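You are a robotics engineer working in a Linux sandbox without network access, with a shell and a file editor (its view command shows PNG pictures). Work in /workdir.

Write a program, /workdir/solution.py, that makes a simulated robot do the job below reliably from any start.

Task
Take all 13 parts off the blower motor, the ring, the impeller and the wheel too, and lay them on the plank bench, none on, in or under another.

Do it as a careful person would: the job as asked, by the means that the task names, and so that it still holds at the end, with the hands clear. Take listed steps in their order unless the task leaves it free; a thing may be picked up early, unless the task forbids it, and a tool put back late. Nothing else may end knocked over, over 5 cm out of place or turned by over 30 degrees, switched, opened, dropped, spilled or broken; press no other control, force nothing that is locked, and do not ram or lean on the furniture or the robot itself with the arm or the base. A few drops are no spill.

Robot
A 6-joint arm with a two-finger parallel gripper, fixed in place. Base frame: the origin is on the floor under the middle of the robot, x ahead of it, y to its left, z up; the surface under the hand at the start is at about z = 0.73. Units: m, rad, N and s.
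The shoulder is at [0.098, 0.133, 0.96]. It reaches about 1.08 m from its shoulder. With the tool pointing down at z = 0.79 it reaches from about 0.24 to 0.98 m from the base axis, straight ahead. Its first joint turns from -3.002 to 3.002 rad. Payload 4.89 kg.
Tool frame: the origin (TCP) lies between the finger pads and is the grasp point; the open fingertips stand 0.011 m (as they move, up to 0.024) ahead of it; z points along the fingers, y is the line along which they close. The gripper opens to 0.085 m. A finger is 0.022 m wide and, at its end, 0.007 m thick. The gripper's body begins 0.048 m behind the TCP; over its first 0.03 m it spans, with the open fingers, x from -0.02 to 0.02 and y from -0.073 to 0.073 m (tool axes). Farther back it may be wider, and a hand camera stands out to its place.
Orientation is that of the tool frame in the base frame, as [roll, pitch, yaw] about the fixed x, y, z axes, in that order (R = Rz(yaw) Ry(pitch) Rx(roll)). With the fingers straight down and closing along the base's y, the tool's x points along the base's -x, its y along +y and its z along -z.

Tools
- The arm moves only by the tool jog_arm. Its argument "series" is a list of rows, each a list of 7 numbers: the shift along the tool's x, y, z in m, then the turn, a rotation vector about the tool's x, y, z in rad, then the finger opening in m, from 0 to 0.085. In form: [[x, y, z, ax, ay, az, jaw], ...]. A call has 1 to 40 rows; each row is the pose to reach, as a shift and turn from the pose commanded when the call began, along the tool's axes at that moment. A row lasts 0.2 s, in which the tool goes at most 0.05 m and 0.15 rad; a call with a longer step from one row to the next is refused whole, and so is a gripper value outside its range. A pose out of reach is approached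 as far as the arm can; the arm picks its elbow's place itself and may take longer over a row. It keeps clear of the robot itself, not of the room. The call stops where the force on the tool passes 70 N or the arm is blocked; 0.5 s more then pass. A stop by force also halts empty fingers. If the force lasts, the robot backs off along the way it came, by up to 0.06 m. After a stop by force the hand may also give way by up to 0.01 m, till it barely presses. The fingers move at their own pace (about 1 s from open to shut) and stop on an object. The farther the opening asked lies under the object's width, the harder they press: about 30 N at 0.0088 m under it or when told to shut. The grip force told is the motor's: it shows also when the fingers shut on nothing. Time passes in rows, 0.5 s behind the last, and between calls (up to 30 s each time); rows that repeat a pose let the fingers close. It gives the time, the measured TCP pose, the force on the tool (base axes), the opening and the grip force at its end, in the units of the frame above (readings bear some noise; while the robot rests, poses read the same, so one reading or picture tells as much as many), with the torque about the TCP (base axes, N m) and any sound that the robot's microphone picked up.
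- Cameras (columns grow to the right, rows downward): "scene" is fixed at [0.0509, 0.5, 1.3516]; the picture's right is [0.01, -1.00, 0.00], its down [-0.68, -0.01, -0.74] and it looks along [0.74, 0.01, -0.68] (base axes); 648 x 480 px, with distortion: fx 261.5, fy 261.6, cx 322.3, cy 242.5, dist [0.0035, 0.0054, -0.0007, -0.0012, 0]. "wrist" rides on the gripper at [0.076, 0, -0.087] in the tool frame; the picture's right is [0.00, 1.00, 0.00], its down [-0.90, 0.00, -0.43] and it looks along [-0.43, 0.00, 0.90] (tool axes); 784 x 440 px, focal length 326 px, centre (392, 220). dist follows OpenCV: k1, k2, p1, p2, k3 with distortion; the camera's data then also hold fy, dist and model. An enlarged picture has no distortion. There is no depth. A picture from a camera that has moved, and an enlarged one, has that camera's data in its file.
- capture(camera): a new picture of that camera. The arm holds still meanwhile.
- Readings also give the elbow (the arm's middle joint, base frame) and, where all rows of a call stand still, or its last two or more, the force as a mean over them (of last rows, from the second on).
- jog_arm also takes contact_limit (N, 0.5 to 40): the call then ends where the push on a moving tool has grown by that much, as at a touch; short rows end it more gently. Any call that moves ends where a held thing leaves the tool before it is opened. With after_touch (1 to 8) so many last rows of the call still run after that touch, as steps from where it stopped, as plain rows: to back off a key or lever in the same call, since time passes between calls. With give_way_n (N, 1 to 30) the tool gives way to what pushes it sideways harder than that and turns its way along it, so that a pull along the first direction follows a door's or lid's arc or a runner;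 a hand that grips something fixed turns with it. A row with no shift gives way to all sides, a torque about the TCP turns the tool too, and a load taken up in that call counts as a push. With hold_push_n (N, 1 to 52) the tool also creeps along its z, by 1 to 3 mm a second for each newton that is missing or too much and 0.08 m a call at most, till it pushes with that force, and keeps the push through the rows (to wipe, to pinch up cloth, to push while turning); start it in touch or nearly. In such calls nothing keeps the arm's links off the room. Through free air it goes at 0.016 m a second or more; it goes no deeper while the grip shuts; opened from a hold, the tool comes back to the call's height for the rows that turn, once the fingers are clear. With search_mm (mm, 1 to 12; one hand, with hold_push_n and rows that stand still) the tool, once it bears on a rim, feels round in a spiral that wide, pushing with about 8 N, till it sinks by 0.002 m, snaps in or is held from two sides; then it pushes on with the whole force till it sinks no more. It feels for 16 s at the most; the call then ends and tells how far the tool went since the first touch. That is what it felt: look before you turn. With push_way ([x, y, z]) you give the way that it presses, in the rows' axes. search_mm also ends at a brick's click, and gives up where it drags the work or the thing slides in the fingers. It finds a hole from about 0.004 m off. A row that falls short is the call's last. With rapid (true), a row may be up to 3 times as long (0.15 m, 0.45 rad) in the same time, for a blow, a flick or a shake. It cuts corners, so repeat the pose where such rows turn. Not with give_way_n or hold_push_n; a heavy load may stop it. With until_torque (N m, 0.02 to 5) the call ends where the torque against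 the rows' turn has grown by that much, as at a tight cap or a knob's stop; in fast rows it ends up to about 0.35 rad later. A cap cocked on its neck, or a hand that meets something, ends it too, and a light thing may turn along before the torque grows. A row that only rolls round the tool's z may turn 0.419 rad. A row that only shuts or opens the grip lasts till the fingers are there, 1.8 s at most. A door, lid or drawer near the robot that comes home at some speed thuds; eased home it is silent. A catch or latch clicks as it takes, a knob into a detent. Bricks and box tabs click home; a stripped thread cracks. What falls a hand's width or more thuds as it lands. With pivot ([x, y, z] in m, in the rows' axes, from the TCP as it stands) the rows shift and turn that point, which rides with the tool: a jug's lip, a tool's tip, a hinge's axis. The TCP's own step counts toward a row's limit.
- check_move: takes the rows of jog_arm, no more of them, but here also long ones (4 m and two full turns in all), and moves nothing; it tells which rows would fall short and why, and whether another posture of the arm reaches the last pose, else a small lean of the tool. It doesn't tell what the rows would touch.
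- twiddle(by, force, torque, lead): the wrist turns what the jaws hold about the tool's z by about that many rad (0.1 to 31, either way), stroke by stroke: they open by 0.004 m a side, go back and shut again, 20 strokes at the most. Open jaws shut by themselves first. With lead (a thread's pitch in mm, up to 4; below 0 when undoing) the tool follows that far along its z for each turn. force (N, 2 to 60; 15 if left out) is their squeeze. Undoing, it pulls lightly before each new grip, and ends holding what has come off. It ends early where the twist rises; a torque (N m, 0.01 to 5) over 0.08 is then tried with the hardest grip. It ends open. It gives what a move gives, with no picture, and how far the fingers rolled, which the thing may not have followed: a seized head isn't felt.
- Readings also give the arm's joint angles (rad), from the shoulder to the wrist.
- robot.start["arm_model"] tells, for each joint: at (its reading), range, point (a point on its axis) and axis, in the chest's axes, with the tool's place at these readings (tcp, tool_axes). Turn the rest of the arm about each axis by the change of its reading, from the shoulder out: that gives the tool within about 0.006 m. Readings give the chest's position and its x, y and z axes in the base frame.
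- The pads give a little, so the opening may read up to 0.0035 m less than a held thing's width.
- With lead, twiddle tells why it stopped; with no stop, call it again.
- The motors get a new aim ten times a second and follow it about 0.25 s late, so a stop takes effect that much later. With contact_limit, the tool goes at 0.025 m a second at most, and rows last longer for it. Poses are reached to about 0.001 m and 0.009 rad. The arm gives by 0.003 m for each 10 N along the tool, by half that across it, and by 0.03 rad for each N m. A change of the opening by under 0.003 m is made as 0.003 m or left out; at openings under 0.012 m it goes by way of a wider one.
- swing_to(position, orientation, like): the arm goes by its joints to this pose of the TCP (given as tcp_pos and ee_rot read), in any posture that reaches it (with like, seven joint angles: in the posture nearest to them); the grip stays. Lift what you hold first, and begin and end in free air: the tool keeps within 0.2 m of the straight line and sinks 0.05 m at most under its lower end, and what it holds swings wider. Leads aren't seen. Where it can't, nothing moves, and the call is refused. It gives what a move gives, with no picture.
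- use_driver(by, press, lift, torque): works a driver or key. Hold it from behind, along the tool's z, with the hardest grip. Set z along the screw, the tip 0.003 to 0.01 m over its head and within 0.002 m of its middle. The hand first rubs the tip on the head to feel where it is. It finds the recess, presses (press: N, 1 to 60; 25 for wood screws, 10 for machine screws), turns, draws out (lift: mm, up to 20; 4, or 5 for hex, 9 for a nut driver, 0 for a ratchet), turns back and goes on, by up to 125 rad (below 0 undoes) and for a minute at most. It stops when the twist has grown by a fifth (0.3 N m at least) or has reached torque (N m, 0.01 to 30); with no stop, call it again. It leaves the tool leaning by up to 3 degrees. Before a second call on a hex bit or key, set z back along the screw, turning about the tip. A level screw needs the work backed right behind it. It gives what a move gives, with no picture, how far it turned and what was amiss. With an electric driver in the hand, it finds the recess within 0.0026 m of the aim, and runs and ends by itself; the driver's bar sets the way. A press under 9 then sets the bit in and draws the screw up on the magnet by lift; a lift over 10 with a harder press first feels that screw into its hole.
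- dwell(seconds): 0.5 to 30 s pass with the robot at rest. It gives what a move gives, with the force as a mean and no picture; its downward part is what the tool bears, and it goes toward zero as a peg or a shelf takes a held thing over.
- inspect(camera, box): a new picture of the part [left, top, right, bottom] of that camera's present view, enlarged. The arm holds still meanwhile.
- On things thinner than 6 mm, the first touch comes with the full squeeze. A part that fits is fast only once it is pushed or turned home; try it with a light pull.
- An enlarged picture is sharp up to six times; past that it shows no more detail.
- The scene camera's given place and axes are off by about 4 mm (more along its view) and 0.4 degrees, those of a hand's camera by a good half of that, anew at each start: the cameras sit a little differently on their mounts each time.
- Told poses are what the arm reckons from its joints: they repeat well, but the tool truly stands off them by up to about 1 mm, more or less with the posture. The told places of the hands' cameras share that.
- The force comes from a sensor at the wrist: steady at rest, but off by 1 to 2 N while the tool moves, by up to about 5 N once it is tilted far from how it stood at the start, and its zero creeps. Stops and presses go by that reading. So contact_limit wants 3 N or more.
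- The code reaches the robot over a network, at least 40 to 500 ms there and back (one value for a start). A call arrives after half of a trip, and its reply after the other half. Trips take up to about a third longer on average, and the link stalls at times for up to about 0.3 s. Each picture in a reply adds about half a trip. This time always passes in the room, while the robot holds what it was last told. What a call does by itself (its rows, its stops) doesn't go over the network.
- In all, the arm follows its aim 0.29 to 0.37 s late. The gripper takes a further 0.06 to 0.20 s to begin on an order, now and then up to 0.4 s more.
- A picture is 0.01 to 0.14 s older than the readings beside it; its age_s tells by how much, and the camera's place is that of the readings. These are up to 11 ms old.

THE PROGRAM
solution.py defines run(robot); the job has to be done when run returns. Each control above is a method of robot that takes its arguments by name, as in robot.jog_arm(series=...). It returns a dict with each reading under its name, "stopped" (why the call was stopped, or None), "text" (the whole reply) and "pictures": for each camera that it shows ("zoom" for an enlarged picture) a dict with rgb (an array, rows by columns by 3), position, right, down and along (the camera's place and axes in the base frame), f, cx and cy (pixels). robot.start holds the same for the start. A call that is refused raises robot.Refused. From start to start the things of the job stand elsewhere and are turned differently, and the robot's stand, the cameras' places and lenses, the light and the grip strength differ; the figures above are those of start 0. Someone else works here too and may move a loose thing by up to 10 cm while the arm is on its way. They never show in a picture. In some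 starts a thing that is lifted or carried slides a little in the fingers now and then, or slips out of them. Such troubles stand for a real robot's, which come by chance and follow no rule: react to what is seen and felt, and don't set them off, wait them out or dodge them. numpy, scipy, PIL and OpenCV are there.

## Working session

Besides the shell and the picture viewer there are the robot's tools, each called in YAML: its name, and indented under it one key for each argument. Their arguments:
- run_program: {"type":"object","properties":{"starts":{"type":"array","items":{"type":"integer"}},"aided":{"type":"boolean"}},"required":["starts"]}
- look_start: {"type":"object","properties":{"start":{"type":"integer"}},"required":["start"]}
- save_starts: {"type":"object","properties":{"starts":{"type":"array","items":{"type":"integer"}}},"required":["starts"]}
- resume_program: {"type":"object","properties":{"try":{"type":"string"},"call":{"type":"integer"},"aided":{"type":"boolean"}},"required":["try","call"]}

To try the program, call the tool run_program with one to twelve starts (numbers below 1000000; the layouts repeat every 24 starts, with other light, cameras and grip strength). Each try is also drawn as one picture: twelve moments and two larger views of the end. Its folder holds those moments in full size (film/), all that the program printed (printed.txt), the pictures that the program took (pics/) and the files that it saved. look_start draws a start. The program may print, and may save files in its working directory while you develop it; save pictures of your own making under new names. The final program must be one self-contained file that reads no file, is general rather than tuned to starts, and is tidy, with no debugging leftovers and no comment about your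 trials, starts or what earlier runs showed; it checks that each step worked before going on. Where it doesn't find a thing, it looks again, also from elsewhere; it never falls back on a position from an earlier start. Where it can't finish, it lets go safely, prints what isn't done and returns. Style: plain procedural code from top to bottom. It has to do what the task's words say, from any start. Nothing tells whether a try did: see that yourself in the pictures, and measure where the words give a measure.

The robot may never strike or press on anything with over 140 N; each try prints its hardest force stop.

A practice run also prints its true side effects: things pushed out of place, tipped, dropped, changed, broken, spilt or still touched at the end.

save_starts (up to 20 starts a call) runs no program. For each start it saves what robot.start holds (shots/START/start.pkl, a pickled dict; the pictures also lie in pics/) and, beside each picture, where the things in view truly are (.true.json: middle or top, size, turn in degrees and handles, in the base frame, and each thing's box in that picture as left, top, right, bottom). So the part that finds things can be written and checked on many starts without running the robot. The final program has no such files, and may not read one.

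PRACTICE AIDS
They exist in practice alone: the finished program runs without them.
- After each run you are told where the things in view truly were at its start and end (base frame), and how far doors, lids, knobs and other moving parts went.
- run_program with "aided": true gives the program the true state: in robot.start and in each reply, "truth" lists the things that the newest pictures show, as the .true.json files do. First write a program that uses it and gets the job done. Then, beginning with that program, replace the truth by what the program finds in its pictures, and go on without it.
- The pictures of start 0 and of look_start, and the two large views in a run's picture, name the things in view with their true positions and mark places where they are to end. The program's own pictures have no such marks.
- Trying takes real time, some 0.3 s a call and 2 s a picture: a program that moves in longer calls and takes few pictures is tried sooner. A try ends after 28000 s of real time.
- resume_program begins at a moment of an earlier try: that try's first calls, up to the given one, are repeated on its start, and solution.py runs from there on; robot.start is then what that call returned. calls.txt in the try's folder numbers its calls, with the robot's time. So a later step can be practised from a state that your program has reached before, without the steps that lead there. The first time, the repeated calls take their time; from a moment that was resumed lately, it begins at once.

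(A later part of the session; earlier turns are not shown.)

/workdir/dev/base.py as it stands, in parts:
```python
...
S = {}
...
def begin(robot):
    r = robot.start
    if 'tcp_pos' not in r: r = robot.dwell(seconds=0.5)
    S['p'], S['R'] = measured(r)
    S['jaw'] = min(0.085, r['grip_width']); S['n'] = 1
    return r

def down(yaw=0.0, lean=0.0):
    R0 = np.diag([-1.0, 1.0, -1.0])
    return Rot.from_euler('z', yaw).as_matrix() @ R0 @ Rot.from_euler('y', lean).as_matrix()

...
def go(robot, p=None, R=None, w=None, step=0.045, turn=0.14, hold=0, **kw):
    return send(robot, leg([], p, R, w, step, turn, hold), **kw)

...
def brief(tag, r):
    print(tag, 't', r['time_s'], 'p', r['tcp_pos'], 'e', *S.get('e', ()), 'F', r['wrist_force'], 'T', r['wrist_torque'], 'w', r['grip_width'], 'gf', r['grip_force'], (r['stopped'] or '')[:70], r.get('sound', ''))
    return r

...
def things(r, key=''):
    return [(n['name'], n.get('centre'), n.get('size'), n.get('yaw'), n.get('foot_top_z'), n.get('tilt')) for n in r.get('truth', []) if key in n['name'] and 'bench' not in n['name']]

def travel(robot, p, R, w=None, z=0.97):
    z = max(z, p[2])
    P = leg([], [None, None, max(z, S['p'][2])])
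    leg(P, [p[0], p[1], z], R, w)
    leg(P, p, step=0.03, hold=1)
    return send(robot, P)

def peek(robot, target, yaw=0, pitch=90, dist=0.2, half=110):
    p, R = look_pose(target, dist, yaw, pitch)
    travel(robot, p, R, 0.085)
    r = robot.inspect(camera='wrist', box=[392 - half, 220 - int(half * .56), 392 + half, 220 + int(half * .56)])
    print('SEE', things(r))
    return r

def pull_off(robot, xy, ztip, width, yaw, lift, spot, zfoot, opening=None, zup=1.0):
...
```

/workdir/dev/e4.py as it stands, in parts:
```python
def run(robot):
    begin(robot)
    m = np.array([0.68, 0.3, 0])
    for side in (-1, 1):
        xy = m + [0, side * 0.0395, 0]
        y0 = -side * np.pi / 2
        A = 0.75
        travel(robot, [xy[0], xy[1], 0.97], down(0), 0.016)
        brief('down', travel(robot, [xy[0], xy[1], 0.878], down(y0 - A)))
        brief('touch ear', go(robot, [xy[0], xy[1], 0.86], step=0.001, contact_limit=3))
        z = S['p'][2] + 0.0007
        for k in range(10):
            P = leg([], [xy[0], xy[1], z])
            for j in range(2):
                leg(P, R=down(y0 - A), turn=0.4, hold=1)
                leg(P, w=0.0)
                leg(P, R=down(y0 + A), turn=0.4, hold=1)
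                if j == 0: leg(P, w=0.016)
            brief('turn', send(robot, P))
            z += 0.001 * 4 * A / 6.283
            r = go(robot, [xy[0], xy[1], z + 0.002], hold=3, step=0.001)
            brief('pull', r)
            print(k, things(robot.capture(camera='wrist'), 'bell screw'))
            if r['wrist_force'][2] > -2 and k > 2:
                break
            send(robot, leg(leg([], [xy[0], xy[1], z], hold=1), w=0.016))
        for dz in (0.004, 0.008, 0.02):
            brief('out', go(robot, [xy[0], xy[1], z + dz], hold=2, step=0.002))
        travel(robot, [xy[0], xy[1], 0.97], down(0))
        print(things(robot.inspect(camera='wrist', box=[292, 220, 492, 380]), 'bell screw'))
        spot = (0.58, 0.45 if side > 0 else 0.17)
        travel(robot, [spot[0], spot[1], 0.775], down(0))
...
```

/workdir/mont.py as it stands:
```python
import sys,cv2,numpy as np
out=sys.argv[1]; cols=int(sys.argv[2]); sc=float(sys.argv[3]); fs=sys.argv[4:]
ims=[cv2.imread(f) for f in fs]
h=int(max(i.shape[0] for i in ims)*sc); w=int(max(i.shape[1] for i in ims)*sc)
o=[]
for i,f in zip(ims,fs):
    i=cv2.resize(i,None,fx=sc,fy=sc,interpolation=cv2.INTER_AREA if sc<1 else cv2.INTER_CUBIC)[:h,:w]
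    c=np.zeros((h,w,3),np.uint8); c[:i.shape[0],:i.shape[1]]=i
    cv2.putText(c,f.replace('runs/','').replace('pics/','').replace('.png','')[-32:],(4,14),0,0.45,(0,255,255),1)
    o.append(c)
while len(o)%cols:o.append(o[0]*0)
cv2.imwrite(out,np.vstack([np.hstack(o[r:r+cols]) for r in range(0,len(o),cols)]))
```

```bash
cd /workdir; cat $(ls -d runs/* | tail -1)/printed.txt | cut -c1-190 | sed 's/\[0.011, 0.011, 0.015\], //g; s/bell screw//g'
```

```text
down t 123.0 p [0.6794, 0.2604, 0.8786] e [-0.6 -0.1  0.6] [ 0.  0. -2.] F [-0.2, 0.5, 0.3] T [-0.07, -0.03, 0.01] w 0.0156 gf 0.1  
touch ear t 126.1 p [0.6797, 0.2605, 0.8703] e [-0.6 -0.1  0.6] [ 0.  0. -2.] F [-0.1, 0.5, 0.7] T [-0.05, -0.04, 0.04] w 0.0156 gf 0.0 stopped in row 12: the force on the tool changed by as
turn t 132.6 p [0.6803, 0.2609, 0.8713] e [0.3 0.4 0.3] [-2.  3.  2.] F [-0.1, 0.5, 0.0] T [-0.08, -0.02, 0.01] w 0.0108 gf 25.8  
pull t 134.7 p [0.6803, 0.2609, 0.8713] e [ 0.3  0.4 -2.2] [-2.  2.  1.] F [-0.1, 0.3, -6.2] T [-0.07, -0.02, 0.02] w 0.0108 gf 25.4  
0 [('', [0.68, 0.34, 0.842], -90.0, [0.835, 0.85], 0), ('', [0.68, 0.26, 0.843], 81.0, [0.835, 0.85], 0)]
turn t 144.2 p [0.6803, 0.2608, 0.8718] e [0.3 0.3 0.3] [-1.  4.  2.] F [-0.6, 0.4, 2.5] T [-0.04, -0.02, 0.02] w 0.0104 gf 25.8  
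pull t 146.3 p [0.6803, 0.2608, 0.8718] e [ 0.3  0.3 -2.2] [-1.  4. -1.] F [-0.4, 0.3, -6.2] T [-0.07, -0.07, 0.04] w 0.0104 gf 26.0  
1 [('', [0.68, 0.34, 0.842], -90.0, [0.835, 0.85], 0), ('', [0.68, 0.26, 0.843], -109.0, [0.836, 0.851], 0)]
turn t 155.8 p [0.6803, 0.2603, 0.8722] e [ 0.3 -0.2  0.2] [0. 3. 2.] F [-0.6, 0.2, 2.6] T [-0.03, -0.04, 0.0] w 0.0104 gf 26.0  
pull t 158.0 p [0.6803, 0.2603, 0.8722] e [ 0.3 -0.2 -2.2] [0. 3. 1.] F [-0.2, 0.1, -5.8] T [-0.05, -0.05, 0.0] w 0.0104 gf 25.9  
2 [('', [0.68, 0.34, 0.842], -90.0, [0.835, 0.85], 0), ('', [0.68, 0.261, 0.844], 63.0, [0.836, 0.851], 0)]
turn t 167.8 p [0.6802, 0.2604, 0.8727] e [ 0.2 -0.1  0.3] [-0. -3. -1.] F [-0.3, 0.5, -0.2] T [-0.09, -0.06, 0.01] w 0.0104 gf 26.5  
pull t 169.9 p [0.6802, 0.2604, 0.8727] e [ 0.2 -0.1 -2.2] [-1. -1. -1.] F [0.1, 0.1, -6.3] T [-0.05, -0.02, 0.01] w 0.0104 gf 25.8  
3 [('', [0.68, 0.34, 0.842], -90.0, [0.835, 0.85], 0), ('', [0.68, 0.26, 0.844], -125.0, [0.837, 0.852], 0)]
turn t 179.4 p [0.6802, 0.2606, 0.8733] e [0.2 0.1 0.4] [-1. -2.  2.] F [-0.6, 0.6, 2.2] T [-0.11, -0.03, 0.01] w 0.0104 gf 25.7  
pull t 181.4 p [0.6802, 0.2606, 0.8733] e [ 0.2  0.1 -2.1] [-1. -2. -1.] F [-0.3, 0.5, -6.3] T [-0.1, -0.05, 0.03] w 0.0104 gf 25.6  
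4 [('', [0.68, 0.34, 0.842], -90.0, [0.835, 0.85], 0), ('', [0.68, 0.26, 0.845], 43.0, [0.837, 0.852], 0)]
turn t 190.9 p [0.6801, 0.2607, 0.8736] e [0.1 0.2 0.2] [ 1. -1.  6.] F [-0.5, 0.1, 1.9] T [-0.04, -0.01, 0.0] w 0.0104 gf 25.6  
pull t 193.0 p [0.6801, 0.2607, 0.8736] e [ 0.1  0.2 -2.3] [ 1. -1.  2.] F [-0.3, 0.2, -6.4] T [-0.07, -0.03, 0.02] w 0.0104 gf 25.6  
5 [('', [0.68, 0.34, 0.842], -90.0, [0.835, 0.85], 0), ('', [0.68, 0.26, 0.845], -145.0, [0.838, 0.853], 0)]
turn t 203.3 p [0.6802, 0.2606, 0.8735] e [ 0.2  0.1 -0.4] [3. 2. 1.] F [0.1, 0.6, -0.1] T [-0.09, -0.02, 0.02] w 0.0104 gf 25.9  
pull t 205.4 p [0.6802, 0.2606, 0.8735] e [ 0.2  0.1 -2.8] [3. 2. 2.] F [-0.3, 0.3, -6.2] T [-0.07, -0.06, 0.02] w 0.0104 gf 25.4  
6 [('', [0.68, 0.34, 0.842], -90.0, [0.835, 0.85], 0), ('', [0.68, 0.261, 0.846], 23.0, [0.838, 0.853], 0)]
turn t 214.8 p [0.6803, 0.2607, 0.8749] e [0.3 0.2 0.6] [2. 1. 1.] F [0.0, 0.6, 0.2] T [-0.08, -0.01, -0.01] w 0.0104 gf 25.8  
pull t 217.0 p [0.6803, 0.2607, 0.8749] e [ 0.3  0.2 -1.9] [2. 1. 1.] F [-0.2, 0.0, -6.1] T [-0.02, -0.02, -0.01] w 0.0104 gf 25.8  
7 [('', [0.68, 0.34, 0.842], -90.0, [0.835, 0.85], 0), ('', [0.68, 0.26, 0.846], -167.0, [0.839, 0.854], 0)]
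turn t 226.4 p [0.6804, 0.2606, 0.8754] e [0.4 0.1 0.6] [-2. -1.  4.] F [-0.4, 0.6, 2.2] T [-0.08, -0.03, 0.0] w 0.0108 gf 26.0  
pull t 228.5 p [0.6804, 0.2606, 0.8754] e [ 0.4  0.1 -1.9] [-1. -2.  1.] F [-0.3, 0.2, -6.0] T [-0.05, -0.06, 0.02] w 0.0108 gf 25.7  
8 [('', [0.68, 0.34, 0.842], -90.0, [0.835, 0.85], 0), ('', [0.68, 0.26, 0.847], 3.0, [0.839, 0.854], 0)]
turn t 238.0 p [0.6802, 0.2607, 0.8757] e [0.2 0.2 0.4] [-0. -3. -3.] F [-0.3, 0.2, 2.0] T [-0.07, 0.03, -0.03] w 0.0108 gf 26.3  
pull t 240.1 p [0.6802, 0.2607, 0.8757] e [ 0.2  0.2 -2.1] [-0. -3. -3.] F [-0.2, 0.0, -6.4] T [-0.06, -0.02, 0.0] w 0.0108 gf 26.1  
9 [('', [0.68, 0.34, 0.842], -90.0, [0.835, 0.85], 0), ('', [0.68, 0.26, 0.847], 173.0, [0.84, 0.855], 0)]
out t 244.7 p [0.68, 0.2609, 0.8796] e [ 0.   0.4 -0.2] [-0. -2. -3.] F [-0.5, 0.6, -0.9] T [-0.1, -0.07, -0.01] w 0.0164 gf 0.1  
out t 246.6 p [0.68, 0.261, 0.8834] e [ 0.   0.5 -0.4] [-0. -2. -2.] F [0.0, 0.5, -0.6] T [-0.08, 0.01, 0.0] w 0.0164 gf 0.1  
out t 249.3 p [0.68, 0.2606, 0.8956] e [ 0.   0.1 -0.2] [-0. -2. -2.] F [0.0, 0.3, -0.8] T [-0.05, 0.0, 0.0] w 0.0164 gf 0.1  
[('', [0.68, 0.261, 0.847], 173.0, [0.84, 0.855], 0)]
touch t 261.3 p [0.5799, 0.1703, 0.7541] e [-0.3  0.1  0.1] [-2.  2.  4.] F [0.1, 0.5, 0.6] T [-0.08, 0.0, 0.01] w 0.0164 gf 0.1 stopped in row 13: the force on the tool changed by as much a
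[('', [0.68, 0.261, 0.847], 173.0, [0.84, 0.855], 0)]
down t 272.8 p [0.6804, 0.3391, 0.8776] e [ 0.4 -0.4 -0.4] [ 3.  2. -3.] F [0.0, 0.1, 0.5] T [-0.02, 0.03, 0.02] w 0.0164 gf 0.0  
touch ear t 275.7 p [0.6802, 0.3392, 0.8703] e [ 0.4 -0.4 -0.4] [ 3.  2. -3.] F [0.1, 0.7, 0.4] T [-0.1, 0.01, 0.02] w 0.0164 gf 0.1 stopped in row 11: the force on the tool changed by as mu
turn t 282.2 p [0.6803, 0.3396, 0.8712] e [0.3 0.1 0.2] [-4.  1. -1.] F [0.8, 0.5, 0.1] T [0.0, 0.02, -0.01] w 0.0108 gf 25.2  
pull t 284.3 p [0.6803, 0.3395, 0.8712] e [ 0.3  0.  -2.3] [-2. -0. -1.] F [3.3, 3.3, -4.5] T [0.01, -0.02, -0.01] w 0.0108 gf 26.2  
0 [('', [0.68, 0.339, 0.843], 81.0, [0.835, 0.85], 0)]
turn t 294.7 p [0.6803, 0.3397, 0.8714] e [ 0.3  0.2 -0.1] [-0. -3.  2.] F [1.1, 2.5, -0.2] T [0.07, -0.05, 0.01] w 0.0104 gf 25.6  
pull t 296.8 p [0.6803, 0.3397, 0.8714] e [ 0.3  0.2 -2.6] [-0. -3.  2.] F [2.6, 3.1, -4.4] T [0.05, -0.03, 0.01] w 0.0104 gf 25.6  
1 [('', [0.68, 0.339, 0.843], -109.0, [0.836, 0.851], 0)]
turn t 306.5 p [0.6803, 0.3393, 0.8722] e [ 0.3 -0.2  0.2] [ 1. -4. -1.] F [0.6, 0.5, 0.0] T [-0.05, 0.02, 0.01] w 0.0104 gf 25.6  
pull t 308.6 p [0.6803, 0.3394, 0.8722] e [ 0.3 -0.1 -2.2] [-1. -2. -1.] F [0.3, 0.0, -5.6] T [-0.02, 0.04, 0.01] w 0.0104 gf 25.8  
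2 [('', [0.68, 0.339, 0.844], 63.0, [0.836, 0.851], 0)]
turn t 318.1 p [0.6802, 0.3395, 0.8725] e [0.2 0.  0.1] [-0. -3.  0.] F [0.2, 0.6, -0.1] T [-0.09, -0.01, 0.0] w 0.0104 gf 25.4  
pull t 320.2 p [0.6802, 0.3395, 0.8725] e [ 0.2  0.  -2.4] [-1. -1.  0.] F [0.1, 0.3, -6.0] T [-0.05, 0.05, 0.02] w 0.0104 gf 25.6  
3 [('', [0.68, 0.34, 0.844], -126.0, [0.837, 0.852], 0)]
turn t 329.9 p [0.6801, 0.3398, 0.8729] e [ 0.1  0.3 -0. ] [-3. -1. -5.] F [0.2, 0.2, -0.4] T [-0.03, 0.02, 0.0] w 0.0104 gf 26.2  
pull t 332.0 p [0.6802, 0.3398, 0.8729] e [ 0.2  0.3 -2.5] [-3. -1. -4.] F [0.3, 0.3, -6.2] T [-0.06, 0.05, 0.02] w 0.0104 gf 26.2  
4 [('', [0.68, 0.34, 0.845], 46.0, [0.837, 0.852], 0)]
turn t 342.4 p [0.6801, 0.3396, 0.874] e [0.1 0.1 0.6] [-1.  1. -1.] F [0.0, 0.1, 2.2] T [-0.03, 0.05, 0.02] w 0.0104 gf 26.2  
pull t 344.4 p [0.6801, 0.3396, 0.874] e [ 0.1  0.1 -1.9] [-1.  1. -1.] F [0.3, 0.3, -5.9] T [-0.05, 0.04, 0.04] w 0.0104 gf 26.3  
5 [('', [0.68, 0.34, 0.845], -143.0, [0.838, 0.853], 0)]
turn t 354.6 p [0.6802, 0.3396, 0.8741] e [0.2 0.1 0.2] [-2.  0. -1.] F [0.9, 0.5, 0.2] T [-0.08, 0.05, 0.04] w 0.0104 gf 26.1  
pull t 356.7 p [0.6802, 0.3396, 0.8741] e [ 0.2  0.1 -2.2] [-2. -0. -3.] F [0.0, 0.2, -6.0] T [-0.06, -0.01, 0.03] w 0.0104 gf 26.2  
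6 [('', [0.68, 0.34, 0.846], 24.0, [0.838, 0.853], 0)]
turn t 366.4 p [0.6802, 0.3394, 0.8745] e [ 0.2 -0.1  0.2] [-0.  2.  2.] F [0.5, 0.5, 0.0] T [-0.04, 0.02, 0.0] w 0.0104 gf 25.8  
pull t 368.5 p [0.6803, 0.3394, 0.8745] e [ 0.3 -0.1 -2.3] [-1.  4. -0.] F [0.0, 0.1, -5.9] T [-0.05, -0.01, 0.02] w 0.0104 gf 25.4  
7 [('', [0.68, 0.34, 0.846], -165.0, [0.839, 0.854], 0)]
turn t 377.9 p [0.6801, 0.3396, 0.8747] e [ 0.1  0.1 -0.1] [-0.  5. -1.] F [0.1, 0.1, 0.1] T [-0.01, 0.0, 0.02] w 0.0108 gf 25.7  
pull t 380.0 p [0.6802, 0.3396, 0.8747] e [ 0.2  0.1 -2.6] [-0.  4. -3.] F [0.4, 0.0, -8.7] T [0.01, 0.01, 0.02] w 0.0104 gf 25.2  
8 [('', [0.68, 0.34, 0.847], 8.0, [0.839, 0.854], 0)]
turn t 390.5 p [0.6801, 0.3398, 0.875] e [ 0.1  0.3 -0.3] [0. 3. 2.] F [0.0, 0.6, 0.3] T [-0.06, -0.07, 0.0] w 0.0108 gf 26.3  
pull t 392.6 p [0.6801, 0.3398, 0.875] e [ 0.1  0.3 -2.8] [ 0.  2. -0.] F [-0.4, 0.2, -5.9] T [-0.06, -0.05, 0.04] w 0.0108 gf 26.3  
9 [('', [0.68, 0.339, 0.847], -179.0, [0.84, 0.855], 0)]
out t 397.0 p [0.6802, 0.3397, 0.8799] e [0.2 0.2 0.1] [ 0.  2. -0.] F [-0.1, 0.7, -0.3] T [-0.11, 0.01, -0.01] w 0.0164 gf 0.1  
out t 398.7 p [0.6801, 0.3397, 0.8836] e [ 0.1  0.2 -0.2] [ 0.  2. -0.] F [-0.1, 0.2, -0.3] T [-0.03, -0.01, 0.0] w 0.0164 gf 0.0  
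out t 401.3 p [0.6801, 0.3392, 0.8957] e [ 0.1 -0.3 -0.1] [ 0.  1. -0.] F [-0.1, 0.1, -0.4] T [-0.04, 0.0, 0.0] w 0.0164 gf 0.0  
[('', [0.68, 0.34, 0.847], -179.0, [0.84, 0.855], 0)]
touch t 411.5 p [0.5799, 0.4499, 0.7542] e [ 0.  -0.2 -0.4] [ 6. -2. -4.] F [-0.1, 0.2, 0.5] T [-0.02, -0.04, 0.05] w 0.0164 gf 0.1 stopped in row 13: the force on the tool changed by as muc
[('', [0.68, 0.34, 0.847], -179.0, [0.84, 0.855], 0)]
```

```bash
cd /workdir; tail -1 runs/008_start9/calls.txt; python3 - <<'E'
s=open('/workdir/dev/e4.py').read()
s=s.replace("z = S['p'][2] + 0.0007","z = S['p'][2] + 0.0055").replace("range(10)","range(12)").replace(" and k > 2","")
s=s.replace("0.878], down","0.882], down")
s+='''    peek(robot, m + [0, 0, 0.85], pitch=60)
    pull_off(robot, m, 0.828, 0.062, np.pi/2, [0.002, 0.006, 0.012, 0.03, 0.06, 0.085], (0.68, 0.5), 0.825, 0.082)
    peek(robot, m + [0, 0, 0.84], pitch=60, half=130)
    peek(robot, m + [0, 0, 0.84], pitch=30, half=130)
    peek(robot, m + [0, 0, 0.84], pitch=88, half=90)
'''
open('/workdir/dev/e5.py','w').write(s)
E
cat dev/base.py dev/e5.py > solution.py
```

```text
183 416.0 s jog_arm
```

resume_program:
  try: "runs/008_start9"
  call: 183
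  aided: true

```text
start 9: the program ran to its end; ended at 563 s after 63 calls; force stops 0; side effects: none; picture: runs/009_start9/film.png
truly, at the start (base frame, m): plank bench top [0.65, -0.19, 0.73], turned -90.0 degrees; burnt wire ring middle [0.68, 0.3, 0.777], turned -90.0 degrees; round stator middle [0.68, 0.3, 0.805], turned -90.0 degrees; aluminium end bell middle [0.68, 0.3, 0.841], turned -90.0 degrees; bell screw middle [0.68, 0.26, 0.842], turned -90.0 degrees; black impeller middle [0.68, 0.3, 0.872], turned -90.0 degrees; rusty belt wheel middle [0.68, 0.3, 0.887], turned -90.0 degrees; old white capacitor middle [0.646, 0.362, 0.787], turned -90.0 degrees; beige connector block middle [0.644, 0.238, 0.776], turned -90.0 degrees; cross screwdriver middle [0.641, -0.022, 0.745], turned 78.0 degrees
truly, at the end (base frame, m): plank bench top [0.65, -0.19, 0.73], turned -90.0 degrees; round stator middle [0.68, 0.3, 0.805], turned -90.0 degrees; cage rotor middle [0.68, 0.3, 0.837], turned -90.0 degrees; shaft bearing middle [0.68, 0.3, 0.84], turned -91.0 degrees; aluminium end bell middle [0.68, 0.5, 0.746], turned -90.0 degrees; copper wire ring middle [0.68, 0.3, 0.832], turned -90.0 degrees; bell screw middle [0.58, 0.45, 0.738], turned -151.0 degrees; bell screw middle [0.58, 0.169, 0.738], turned 21.0 degrees; black impeller middle [0.499, 0.33, 0.737], turned -90.0 degrees; rusty belt wheel middle [0.5, 0.451, 0.738], turned -90.0 degrees; old white capacitor middle [0.5, 0.209, 0.752], turned -91.0 degrees; beige connector block middle [0.5, 0.11, 0.741], turned -90.0 degrees; cross screwdriver middle [0.641, -0.022, 0.745], turned 78.0 degrees
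], [0.011, 0.011, 0.015], 21.0, [0.73, 0.745], 0), ('black impeller', [0.499, 0.33, 0.737], [0.056, 0.056, 0.014], -90.0, [0.73, 0.744], 0), ('rusty belt wheel', [0.5, 0.451, 0.738], [0.034, 0.034, 0.016], -90.0, [0.73, 0.746], 0), ('old white capacitor', [0.5, 0.209, 0.752], [0.026, 0.026, 0.044], -91.0, [0.73, 0.774], 0), ('beige connector block', [0.5, 0.11, 0.741], [0.03, 0.018, 0.022], -90.0, [0.73, 0.752], 0), ('cross screwdriver', [0.641, -0.022, 0.745], [0.204, 0.034, 0.031], 78.0, [0.73, 0.761], 0)]
SEE [('round stator', [0.68, 0.3, 0.805], [0.058, 0.058, 0.04], -90.0, [0.785, 0.825], 0), ('cage rotor', [0.68, 0.3, 0.837], [0.032, 0.032, 0.12], -90.0, [0.777, 0.897], 0), ('shaft bearing', [0.68, 0.3, 0.84], [0.022, 0.022, 0.007], -91.0, [0.837, 0.844], 0), ('aluminium end bell', [0.68, 0.5, 0.746], [0.095, 0.062, 0.032], -90.0, [0.73, 0.762], 0), ('copper wire ring', [0.68, 0.3, 0.832], [0.052, 0.052, 0.013], -90.0, [0.825, 0.838], 0), ('bell screw', [0.58, 0.169, 0.738], [0.011, 0.011, 0.015], 21.0, [0.73, 0.745], 0), ('black impeller', [0.499, 0.33, 0.737], [0.056, 0.056, 0.014], -90.0, [0.73, 0.744], 0), ('rusty belt wheel', [0.5, 0.451, 0.738], [0.034, 0.034, 0.016], -90.0, [0.73, 0.746], 0), ('old white capacitor', [0.5, 0.209, 0.752], [0.026, 0.026, 0.044], -91.0, [0.73, 0.774], 0), ('beige connector block', [0.5, 0.11, 0.741], [0.03, 0.018, 0.022], -90.0, [0.73, 0.752], 0), ('cross screwdriver', [0.641, -0.022, 0.745], [0.204, 0.034, 0.031], 78.0, [0.73, 0.761], 0)]
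SEE [('round stator', [0.68, 0.3, 0.805], [0.058, 0.058, 0.04], -90.0, [0.785, 0.825], 0), ('cage rotor', [0.68, 0.3, 0.837], [0.032, 0.032, 0.12], -90.0, [0.777, 0.897], 0), ('shaft bearing', [0.68, 0.3, 0.84], [0.022, 0.022, 0.007], -91.0, [0.837, 0.844], 0), ('aluminium end bell', [0.68, 0.5, 0.746], [0.095, 0.062, 0.032], -90.0, [0.73, 0.762], 0), ('copper wire ring', [0.68, 0.3, 0.832], [0.052, 0.052, 0.013], -90.0, [0.825, 0.838], 0), ('bell screw', [0.58, 0.169, 0.738], [0.011, 0.011, 0.015], 21.0, [0.73, 0.745], 0), ('black impeller', [0.499, 0.33, 0.737], [0.056, 0.056, 0.014], -90.0, [0.73, 0.744], 0), ('rusty belt wheel', [0.5, 0.451, 0.738], [0.034, 0.034, 0.016], -90.0, [0.73, 0.746], 0), ('old white capacitor', [0.5, 0.209, 0.752], [0.026, 0.026, 0.044], -91.0, [0.73, 0.774], 0), ('beige connector block', [0.5, 0.11, 0.741], [0.03, 0.018, 0.022], -90.0, [0.73, 0.752], 0), ('cross screwdriver', [0.641, -0.022, 0.745], [0.204, 0.034, 0.031], 78.0, [0.73, 0.761], 0)]
```

```bash
cd /workdir; D=$(ls -d runs/* | tail -1); cat $D/printed.txt | grep -v SEE | grep -v ^turn | cut -c1-170 | sed 's/\[0.011, 0.011, 0.015\], //g; s/bell screw//g'; grep SEE $D/printed.txt | tail -2; python3 mont.py pics/a.png 2 1 $(ls $D/pics/*zoom*.png | tail -6)
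```

```text
down t 421.6 p [0.6801, 0.2601, 0.8819] e [ 0.1 -0.4 -0.1] [ 0.  0. -0.] F [-0.2, 0.3, 0.3] T [-0.05, -0.02, 0.01] w 0.0164 gf 0.1  
touch ear t 425.4 p [0.6804, 0.2602, 0.8702] e [ 0.1 -0.4 -0.1] [ 0.  0. -0.] F [-0.2, 0.2, 0.9] T [-0.05, -0.04, 0.03] w 0.0164 gf 0.0 stopped in row 15: the force on th
pull t 434.0 p [0.6802, 0.2609, 0.8757] e [ 0.2  0.4 -2.5] [-1.  1.  1.] F [-0.4, -0.2, -6.3] T [0.01, -0.05, 0.02] w 0.0104 gf 25.4  
0 [('', [0.68, 0.26, 0.848], -17.0, [0.84, 0.855], 0)]
pull t 445.6 p [0.6798, 0.2606, 0.8788] e [-0.2  0.1  0.1] [ 2.  1. -4.] F [0.0, 0.5, 0.0] T [-0.06, 0.01, -0.01] w 0.0104 gf 25.4  
1 [('', [0.68, 0.261, 0.851], 153.0, [0.843, 0.858], 0)]
out t 447.4 p [0.6797, 0.2606, 0.8808] e [-0.3  0.1  0.1] [ 1.  1. -3.] F [-0.1, 0.3, -0.4] T [-0.04, 0.01, 0.0] w 0.0104 gf 25.9  
out t 449.1 p [0.6798, 0.2605, 0.8846] e [-0.2  0.  -0.1] [ 1.  1. -3.] F [-0.3, 0.2, -0.7] T [-0.03, -0.03, -0.01] w 0.0104 gf 25.8  
out t 451.8 p [0.6797, 0.2606, 0.8968] e [-0.3  0.1  0.1] [ 1.  1. -2.] F [-0.2, 0.3, -0.7] T [-0.04, -0.02, -0.01] w 0.0104 gf 25.9  
[('', [0.68, 0.26, 0.942], 21.0, [0.934, 0.949], 0)]
touch t 462.7 p [0.5797, 0.169, 0.7654] e [-0.3 -0.8  0.1] [-4.  2. -0.] F [0.0, 0.1, 0.8] T [-0.03, 0.01, 0.02] w 0.0104 gf 25.9 stopped in row 7: the force on the tool 
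[('', [0.58, 0.169, 0.738], 21.0, [0.73, 0.745], 0)]
down t 474.0 p [0.6798, 0.3398, 0.8817] e [-0.2  0.3 -0.3] [-0.  3.  5.] F [-0.3, 0.3, 0.4] T [-0.04, -0.03, 0.03] w 0.0164 gf 0.1  
touch ear t 477.8 p [0.6799, 0.3398, 0.8701] e [-0.2  0.3 -0.3] [-0.  3.  5.] F [0.0, 0.2, 1.0] T [-0.02, 0.02, 0.03] w 0.0164 gf 0.1 stopped in row 16: the force on the 
pull t 486.8 p [0.6801, 0.3396, 0.8758] e [ 0.1  0.1 -2.3] [-0. -2.  2.] F [-0.3, 0.1, -6.1] T [-0.05, -0.03, 0.02] w 0.0108 gf 25.7  
0 [('', [0.68, 0.34, 0.848], -8.0, [0.84, 0.855], 0), ('', [0.58, 0.169, 0.738], 21.0, [0.73, 0.745], 0)
pull t 499.0 p [0.6798, 0.3396, 0.8786] e [-0.2  0.1  0. ] [-2. -1. -0.] F [-0.2, 0.3, -0.4] T [-0.05, -0.03, 0.0] w 0.0104 gf 25.8  
1 [('', [0.68, 0.34, 0.851], 162.0, [0.843, 0.858], 0), ('', [0.58, 0.169, 0.738], 21.0, [0.73, 0.745], 
out t 500.9 p [0.6797, 0.3397, 0.8806] e [-0.3  0.2  0. ] [-2. -1. -0.] F [-0.4, -0.1, -0.6] T [0.02, -0.05, 0.0] w 0.0104 gf 26.0  
out t 502.5 p [0.6799, 0.3397, 0.8845] e [-0.1  0.2 -0.1] [-1. -1. -0.] F [0.1, 0.1, -0.5] T [-0.03, 0.03, 0.0] w 0.0104 gf 26.0  
out t 505.2 p [0.68, 0.3399, 0.8964] e [ 0.   0.4 -0.2] [-1. -0. -0.] F [0.0, 0.0, -0.7] T [0.0, 0.02, 0.0] w 0.0104 gf 25.6  
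[('', [0.68, 0.339, 0.942], -151.0, [0.934, 0.949], 0), ('', [0.58, 0.169, 0.738], 21.0, [0.73, 0.745], 
touch t 514.1 p [0.5803, 0.4501, 0.7655] e [ 0.1 -0.1 -0.1] [-4.  2. -4.] F [0.0, 0.0, 0.4] T [-0.02, 0.01, 0.03] w 0.0104 gf 26.0 stopped in row 7: the force on the tool
[('', [0.58, 0.45, 0.738], -151.0, [0.73, 0.745], 0), ('', [0.58, 0.169, 0.738], 21.0, [0.73, 0.745], 0)
down t 526.0 p [0.6804, 0.3003, 0.8488] e [0.4 0.3 2.3] [-0. -6. -0.] F [0.0, -0.2, 5.8] T [0.01, 0.0, 0.03] w 0.082 gf 0.1  
grip t 528.1 p [0.6805, 0.3005, 0.8489] e [0.5 0.5 2.4] [ 0. -4.  2.] F [-1.9, -1.0, 5.9] T [0.09, -0.06, 0.05] w 0.062 gf 25.5  
lift 0.002 t 529.4 p [0.6805, 0.3005, 0.8489] e [0.5 0.5 0.4] [-2. -2.  2.] F [0.0, -0.1, 1.0] T [0.03, -0.04, 0.04] w 0.062 gf 25.7  
lift 0.006 t 530.7 p [0.6801, 0.3002, 0.8522] e [ 0.1  0.2 -0.3] [-3. -0. -0.] F [-0.1, 0.0, -1.2] T [-0.02, 0.0, 0.01] w 0.062 gf 26.1  
lift 0.012 t 532.2 p [0.6804, 0.2999, 0.8584] e [ 0.4 -0.1 -0.1] [-3. -0. -0.] F [-0.2, -0.2, -1.4] T [0.03, -0.01, -0.01] w 0.062 gf 25.5  
lift 0.030 t 534.2 p [0.6803, 0.3, 0.8766] e [0.3 0.  0.1] [-3. -0. -0.] F [-0.2, -0.1, -1.2] T [0.01, -0.03, 0.01] w 0.062 gf 25.6  
lift 0.060 t 537.0 p [0.6801, 0.3001, 0.9064] e [ 0.1  0.1 -0.1] [-3. -0. -0.] F [0.1, 0.0, -1.6] T [-0.01, 0.03, 0.0] w 0.062 gf 25.8  
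lift 0.085 t 539.5 p [0.68, 0.3002, 0.9318] e [0.  0.2 0.3] [-3. -0. -0.] F [-0.2, 0.1, -1.2] T [-0.04, -0.02, -0.01] w 0.062 gf 25.0  
up t 541.2 p [0.6799, 0.2998, 0.9996] e [-0.1 -0.2 -0.4] [3. 2. 2.] F [-0.1, 0.2, -1.4] T [-0.05, 0.01, 0.01] w 0.062 gf 25.4  
touch t 548.5 p [0.6798, 0.5005, 0.754] e [-0.1  0.3  0.1] [ 3.  2. -0.] F [-0.1, -0.2, 0.6] T [0.04, -0.04, 0.04] w 0.062 gf 25.3 stopped in row 12: the force on the too
open t 550.0 p [0.6798, 0.5005, 0.754] e [-0.2  0.5 -0. ] [ 3.  2. -0.] F [-0.3, -0.4, 0.5] T [0.06, -0.03, 0.04] w 0.0824 gf 0.1  
SEE [('round stator', [0.68, 0.3, 0.805], [0.058, 0.058, 0.04], -90.0, [0.785, 0.825], 0), ('cage rotor', [0.68, 0.3, 0.837], [0.032, 0.032, 0.12], -90.0, [0.777, 0.897], 0), ('shaft bearing', [0.68, 0.3, 0.84], [0.022, 0.022, 0.007], -91.0, [0.837, 0.844], 0), ('aluminium end bell', [0.68, 0.5, 0.746], [0.095, 0.062, 0.032], -90.0, [0.73, 0.762], 0), ('copper wire ring', [0.68, 0.3, 0.832], [0.052, 0.052, 0.013], -90.0, [0.825, 0.838], 0), ('bell screw', [0.58, 0.169, 0.738], [0.011, 0.011, 0.015], 21.0, [0.73, 0.745], 0), ('black impeller', [0.499, 0.33, 0.737], [0.056, 0.056, 0.014], -90.0, [0.73, 0.744], 0), ('rusty belt wheel', [0.5, 0.451, 0.738], [0.034, 0.034, 0.016], -90.0, [0.73, 0.746], 0), ('old white capacitor', [0.5, 0.209, 0.752], [0.026, 0.026, 0.044], -91.0, [0.73, 0.774], 0), ('beige connector block', [0.5, 0.11, 0.741], [0.03, 0.018, 0.022], -90.0, [0.73, 0.752], 0), ('cross screwdriver', [0.641, -0.022, 0.745], [0.204, 0.034, 0.031], 78.0, [0.73, 0.761], 0)]
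SEE [('round stator', [0.68, 0.3, 0.805], [0.058, 0.058, 0.04], -90.0, [0.785, 0.825], 0), ('cage rotor', [0.68, 0.3, 0.837], [0.032, 0.032, 0.12], -90.0, [0.777, 0.897], 0), ('shaft bearing', [0.68, 0.3, 0.84], [0.022, 0.022, 0.007], -91.0, [0.837, 0.844], 0), ('aluminium end bell', [0.68, 0.5, 0.746], [0.095, 0.062, 0.032], -90.0, [0.73, 0.762], 0), ('copper wire ring', [0.68, 0.3, 0.832], [0.052, 0.052, 0.013], -90.0, [0.825, 0.838], 0), ('bell screw', [0.58, 0.169, 0.738], [0.011, 0.011, 0.015], 21.0, [0.73, 0.745], 0), ('black impeller', [0.499, 0.33, 0.737], [0.056, 0.056, 0.014], -90.0, [0.73, 0.744], 0), ('rusty belt wheel', [0.5, 0.451, 0.738], [0.034, 0.034, 0.016], -90.0, [0.73, 0.746], 0), ('old white capacitor', [0.5, 0.209, 0.752], [0.026, 0.026, 0.044], -91.0, [0.73, 0.774], 0), ('beige connector block', [0.5, 0.11, 0.741], [0.03, 0.018, 0.022], -90.0, [0.73, 0.752], 0), ('cross screwdriver', [0.641, -0.022, 0.745], [0.204, 0.034, 0.031], 78.0, [0.73, 0.761], 0)]
```

View /workdir/pics/a.png

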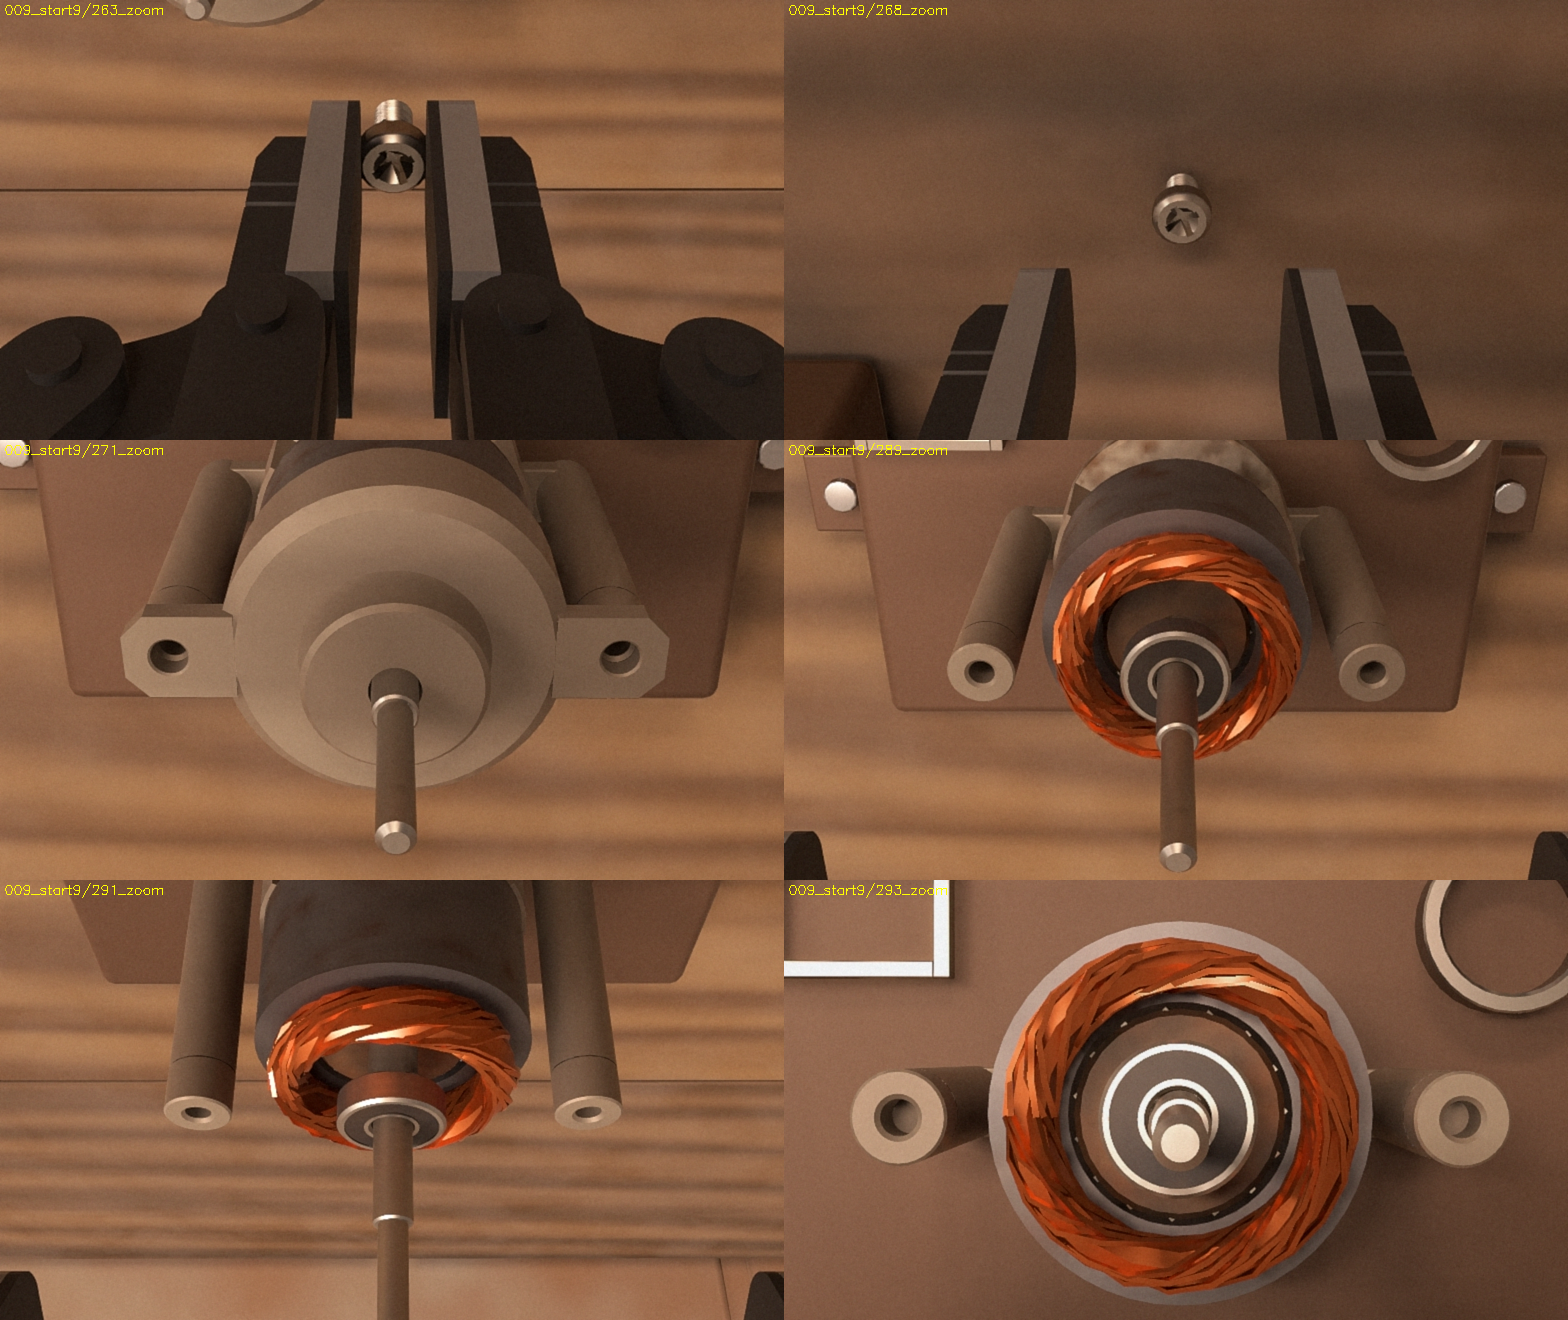

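```bash
cd /workdir; tail -1 runs/009_start9/calls.txt; cat > dev/e6.py <<'E'
def run(robot):
    begin(robot)
    m = np.array([0.68, 0.3, 0])
    pull_off(robot, m, 0.8295, 0.052, np.pi/2, [0.002, 0.006, 0.012, 0.03, 0.08], (0.8, 0.45), 0.825, 0.07)
    peek(robot, m + [0, 0, 0.83], pitch=35, half=90)
    pull_off(robot, m, 0.833, 0.022, np.pi/2, [0.002, 0.006, 0.012, 0.03, 0.07], (0.8, 0.35), 0.837, 0.036)
    peek(robot, m + [0, 0, 0.83], pitch=50, half=90)
    R = down(0, -0.7)
    z = 0.86
    tip = np.array([m[0], m[1], z])
    p = tip - R[:, 2] * 0.01
    travel(robot, p + [0, 0, 0.06], R, 0.03)
    brief('at', go(robot, p, step=0.02, hold=1))
    brief('grip', go(robot, w=0))
    for dz in [0.002, 0.006, 0.012, 0.03, 0.07, 0.12]:
        brief('lift %.3f' % dz, go(robot, p + [0, 0, dz], R, step=0.004, hold=1))
    print('SEE', things(robot.capture(camera='wrist')))
    R2 = down(0, np.pi / 2 - 0.7)
    travel(robot, [0.5, 0.6, 0.97], R2)
    robot.capture(camera='wrist'); robot.inspect(camera='scene', box=[200, 100, 500, 320])
    travel(robot, [0.5, 0.6, 0.785], R2)
    brief('touch', go(robot, [0.5, 0.6, 0.74], step=0.002, contact_limit=4))
    go(robot, w=0.04)
    print('SEE', things(robot.capture(camera='wrist')))
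    go(robot, [0.5, 0.6, 0.85])
    print('SEE', things(robot.capture(camera='wrist')))
    peek(robot, [0.5, 0.6, 0.74], pitch=80, half=180)
    peek(robot, m + [0, 0, 0.80], pitch=88, half=90)
    pull_off(robot, m, 0.80, 0.058, np.pi/2, [0.002, 0.006, 0.012, 0.03, 0.07], (0.8, 0.2), 0.785, 0.08)
    peek(robot, m + [0, 0, 0.78], pitch=88, half=110)
    peek(robot, m + [0, 0, 0.78], pitch=45, half=110)
E
cat dev/base.py dev/e6.py > solution.py
```

```text
246 563.0 s inspect
```

resume_program:
  try: "runs/009_start9"
  call: 246
  aided: true

```text
start 9: the program ran to its end; ended at 725 s after 71 calls; force stops 0; side effects: none; picture: runs/010_start9/film.png
truly, at the start (base frame, m): plank bench top [0.65, -0.19, 0.73], turned -90.0 degrees; burnt wire ring middle [0.68, 0.3, 0.777], turned -90.0 degrees; round stator middle [0.68, 0.3, 0.805], turned -90.0 degrees; aluminium end bell middle [0.68, 0.3, 0.841], turned -90.0 degrees; bell screw middle [0.68, 0.26, 0.842], turned -90.0 degrees; black impeller middle [0.68, 0.3, 0.872], turned -90.0 degrees; rusty belt wheel middle [0.68, 0.3, 0.887], turned -90.0 degrees; old white capacitor middle [0.646, 0.362, 0.787], turned -90.0 degrees; beige connector block middle [0.644, 0.238, 0.776], turned -90.0 degrees; cross screwdriver middle [0.641, -0.022, 0.745], turned 78.0 degrees
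truly, at the end (base frame, m): plank bench top [0.65, -0.19, 0.73], turned -90.0 degrees; bronze sleeve middle [0.68, 0.3, 0.781], turned -90.0 degrees; burnt wire ring middle [0.68, 0.3, 0.777], turned -90.0 degrees; round stator middle [0.815, 0.2, 0.75], turned -89.0 degrees; cage rotor middle [0.471, 0.583, 0.746], turned -90.0 degrees; shaft bearing middle [0.8, 0.35, 0.733], turned -91.0 degrees; aluminium end bell middle [0.681, 0.5, 0.746], turned -90.0 degrees; copper wire ring middle [0.8, 0.45, 0.736], turned -90.0 degrees; bell screw middle [0.58, 0.449, 0.738], turned -151.0 degrees; bell screw middle [0.58, 0.169, 0.738], turned 21.0 degrees; black impeller middle [0.499, 0.33, 0.737], turned -90.0 degrees; rusty belt wheel middle [0.5, 0.451, 0.738], turned -90.0 degrees; old white capacitor middle [0.5, 0.209, 0.752], turned -91.0 degrees; beige connector block middle [0.5, 0.11, 0.741], turned -90.0 degrees; cross screwdriver middle [0.641, -0.022, 0.745], turned 78.0 degrees
nged by as much as was ask 
open t 714.5 p [0.8, 0.2003, 0.7935] e [ 0.   0.3 -0.1] [-2. -1. -0.] F [0.2, -0.2, 0.5] T [0.01, 0.03, 0.02] w 0.0808 gf 0.1  
SEE [('bronze sleeve', [0.68, 0.3, 0.781], [0.018, 0.018, 0.02], -90.0, [0.771, 0.791], 0), ('burnt wire ring', [0.68, 0.3, 0.777], [0.047, 0.047, 0.013], -90.0, [0.771, 0.784], 0), ('round stator', [0.815, 0.2, 0.75], [0.058, 0.058, 0.04], -89.0, [0.73, 0.77], 0), ('cage rotor', [0.471, 0.583, 0.746], [0.032, 0.032, 0.12], -90.0, [0.723, 0.768], 90), ('shaft bearing', [0.8, 0.35, 0.733], [0.022, 0.022, 0.007], -91.0, [0.73, 0.737], 0), ('aluminium end bell', [0.681, 0.5, 0.746], [0.095, 0.062, 0.032], -90.0, [0.73, 0.762], 0), ('copper wire ring', [0.8, 0.45, 0.736], [0.052, 0.052, 0.013], -90.0, [0.73, 0.743], 0), ('bell screw',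 [0.58, 0.169, 0.738], [0.011, 0.011, 0.015], 21.0, [0.73, 0.745], 0), ('black impeller', [0.499, 0.33, 0.737], [0.056, 0.056, 0.014], -90.0, [0.73, 0.744], 0), ('rusty belt wheel', [0.5, 0.451, 0.738], [0.034, 0.034, 0.016], -90.0, [0.73, 0.746], 0), ('old white capacitor', [0.5, 0.209, 0.752], [0.026, 0.026, 0.044], -91.0, [0.73, 0.774], 0), ('beige connector block', [0.5, 0.11, 0.741], [0.03, 0.018, 0.022], -90.0, [0.73, 0.752], 0), ('cross screwdriver', [0.641, -0.022, 0.745], [0.204, 0.034, 0.031], 78.0, [0.73, 0.761], 0)]
SEE [('bronze sleeve', [0.68, 0.3, 0.781], [0.018, 0.018, 0.02], -90.0, [0.771, 0.791], 0), ('burnt wire ring', [0.68, 0.3, 0.777], [0.047, 0.047, 0.013], -90.0, [0.771, 0.784], 0), ('round stator', [0.815, 0.2, 0.75], [0.058, 0.058, 0.04], -89.0, [0.73, 0.77], 0), ('cage rotor', [0.471, 0.583, 0.746], [0.032, 0.032, 0.12], -90.0, [0.723, 0.768], 90), ('shaft bearing', [0.8, 0.35, 0.733], [0.022, 0.022, 0.007], -91.0, [0.73, 0.737], 0), ('aluminium end bell', [0.681, 0.5, 0.746], [0.095, 0.062, 0.032], -90.0, [0.73, 0.762], 0), ('copper wire ring', [0.8, 0.45, 0.736], [0.052, 0.052, 0.013], -90.0, [0.73, 0.743], 0), ('bell screw', [0.58, 0.169, 0.738], [0.011, 0.011, 0.015], 21.0, [0.73, 0.745], 0), ('black impeller', [0.499, 0.33, 0.737], [0.056, 0.056, 0.014], -90.0, [0.73, 0.744], 0), ('rusty belt wheel', [0.5, 0.451, 0.738], [0.034, 0.034, 0.016], -90.0, [0.73, 0.746], 0), ('old white capacitor', [0.5, 0.209, 0.752], [0.026, 0.026, 0.044], -91.0, [0.73, 0.774], 0), ('beige connector block', [0.5, 0.11, 0.741], [0.03, 0.018, 0.022], -90.0, [0.73, 0.752], 0), ('cross screwdriver', [0.641, -0.022, 0.745], [0.204, 0.034, 0.031], 78.0, [0.73, 0.761], 0)]
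```

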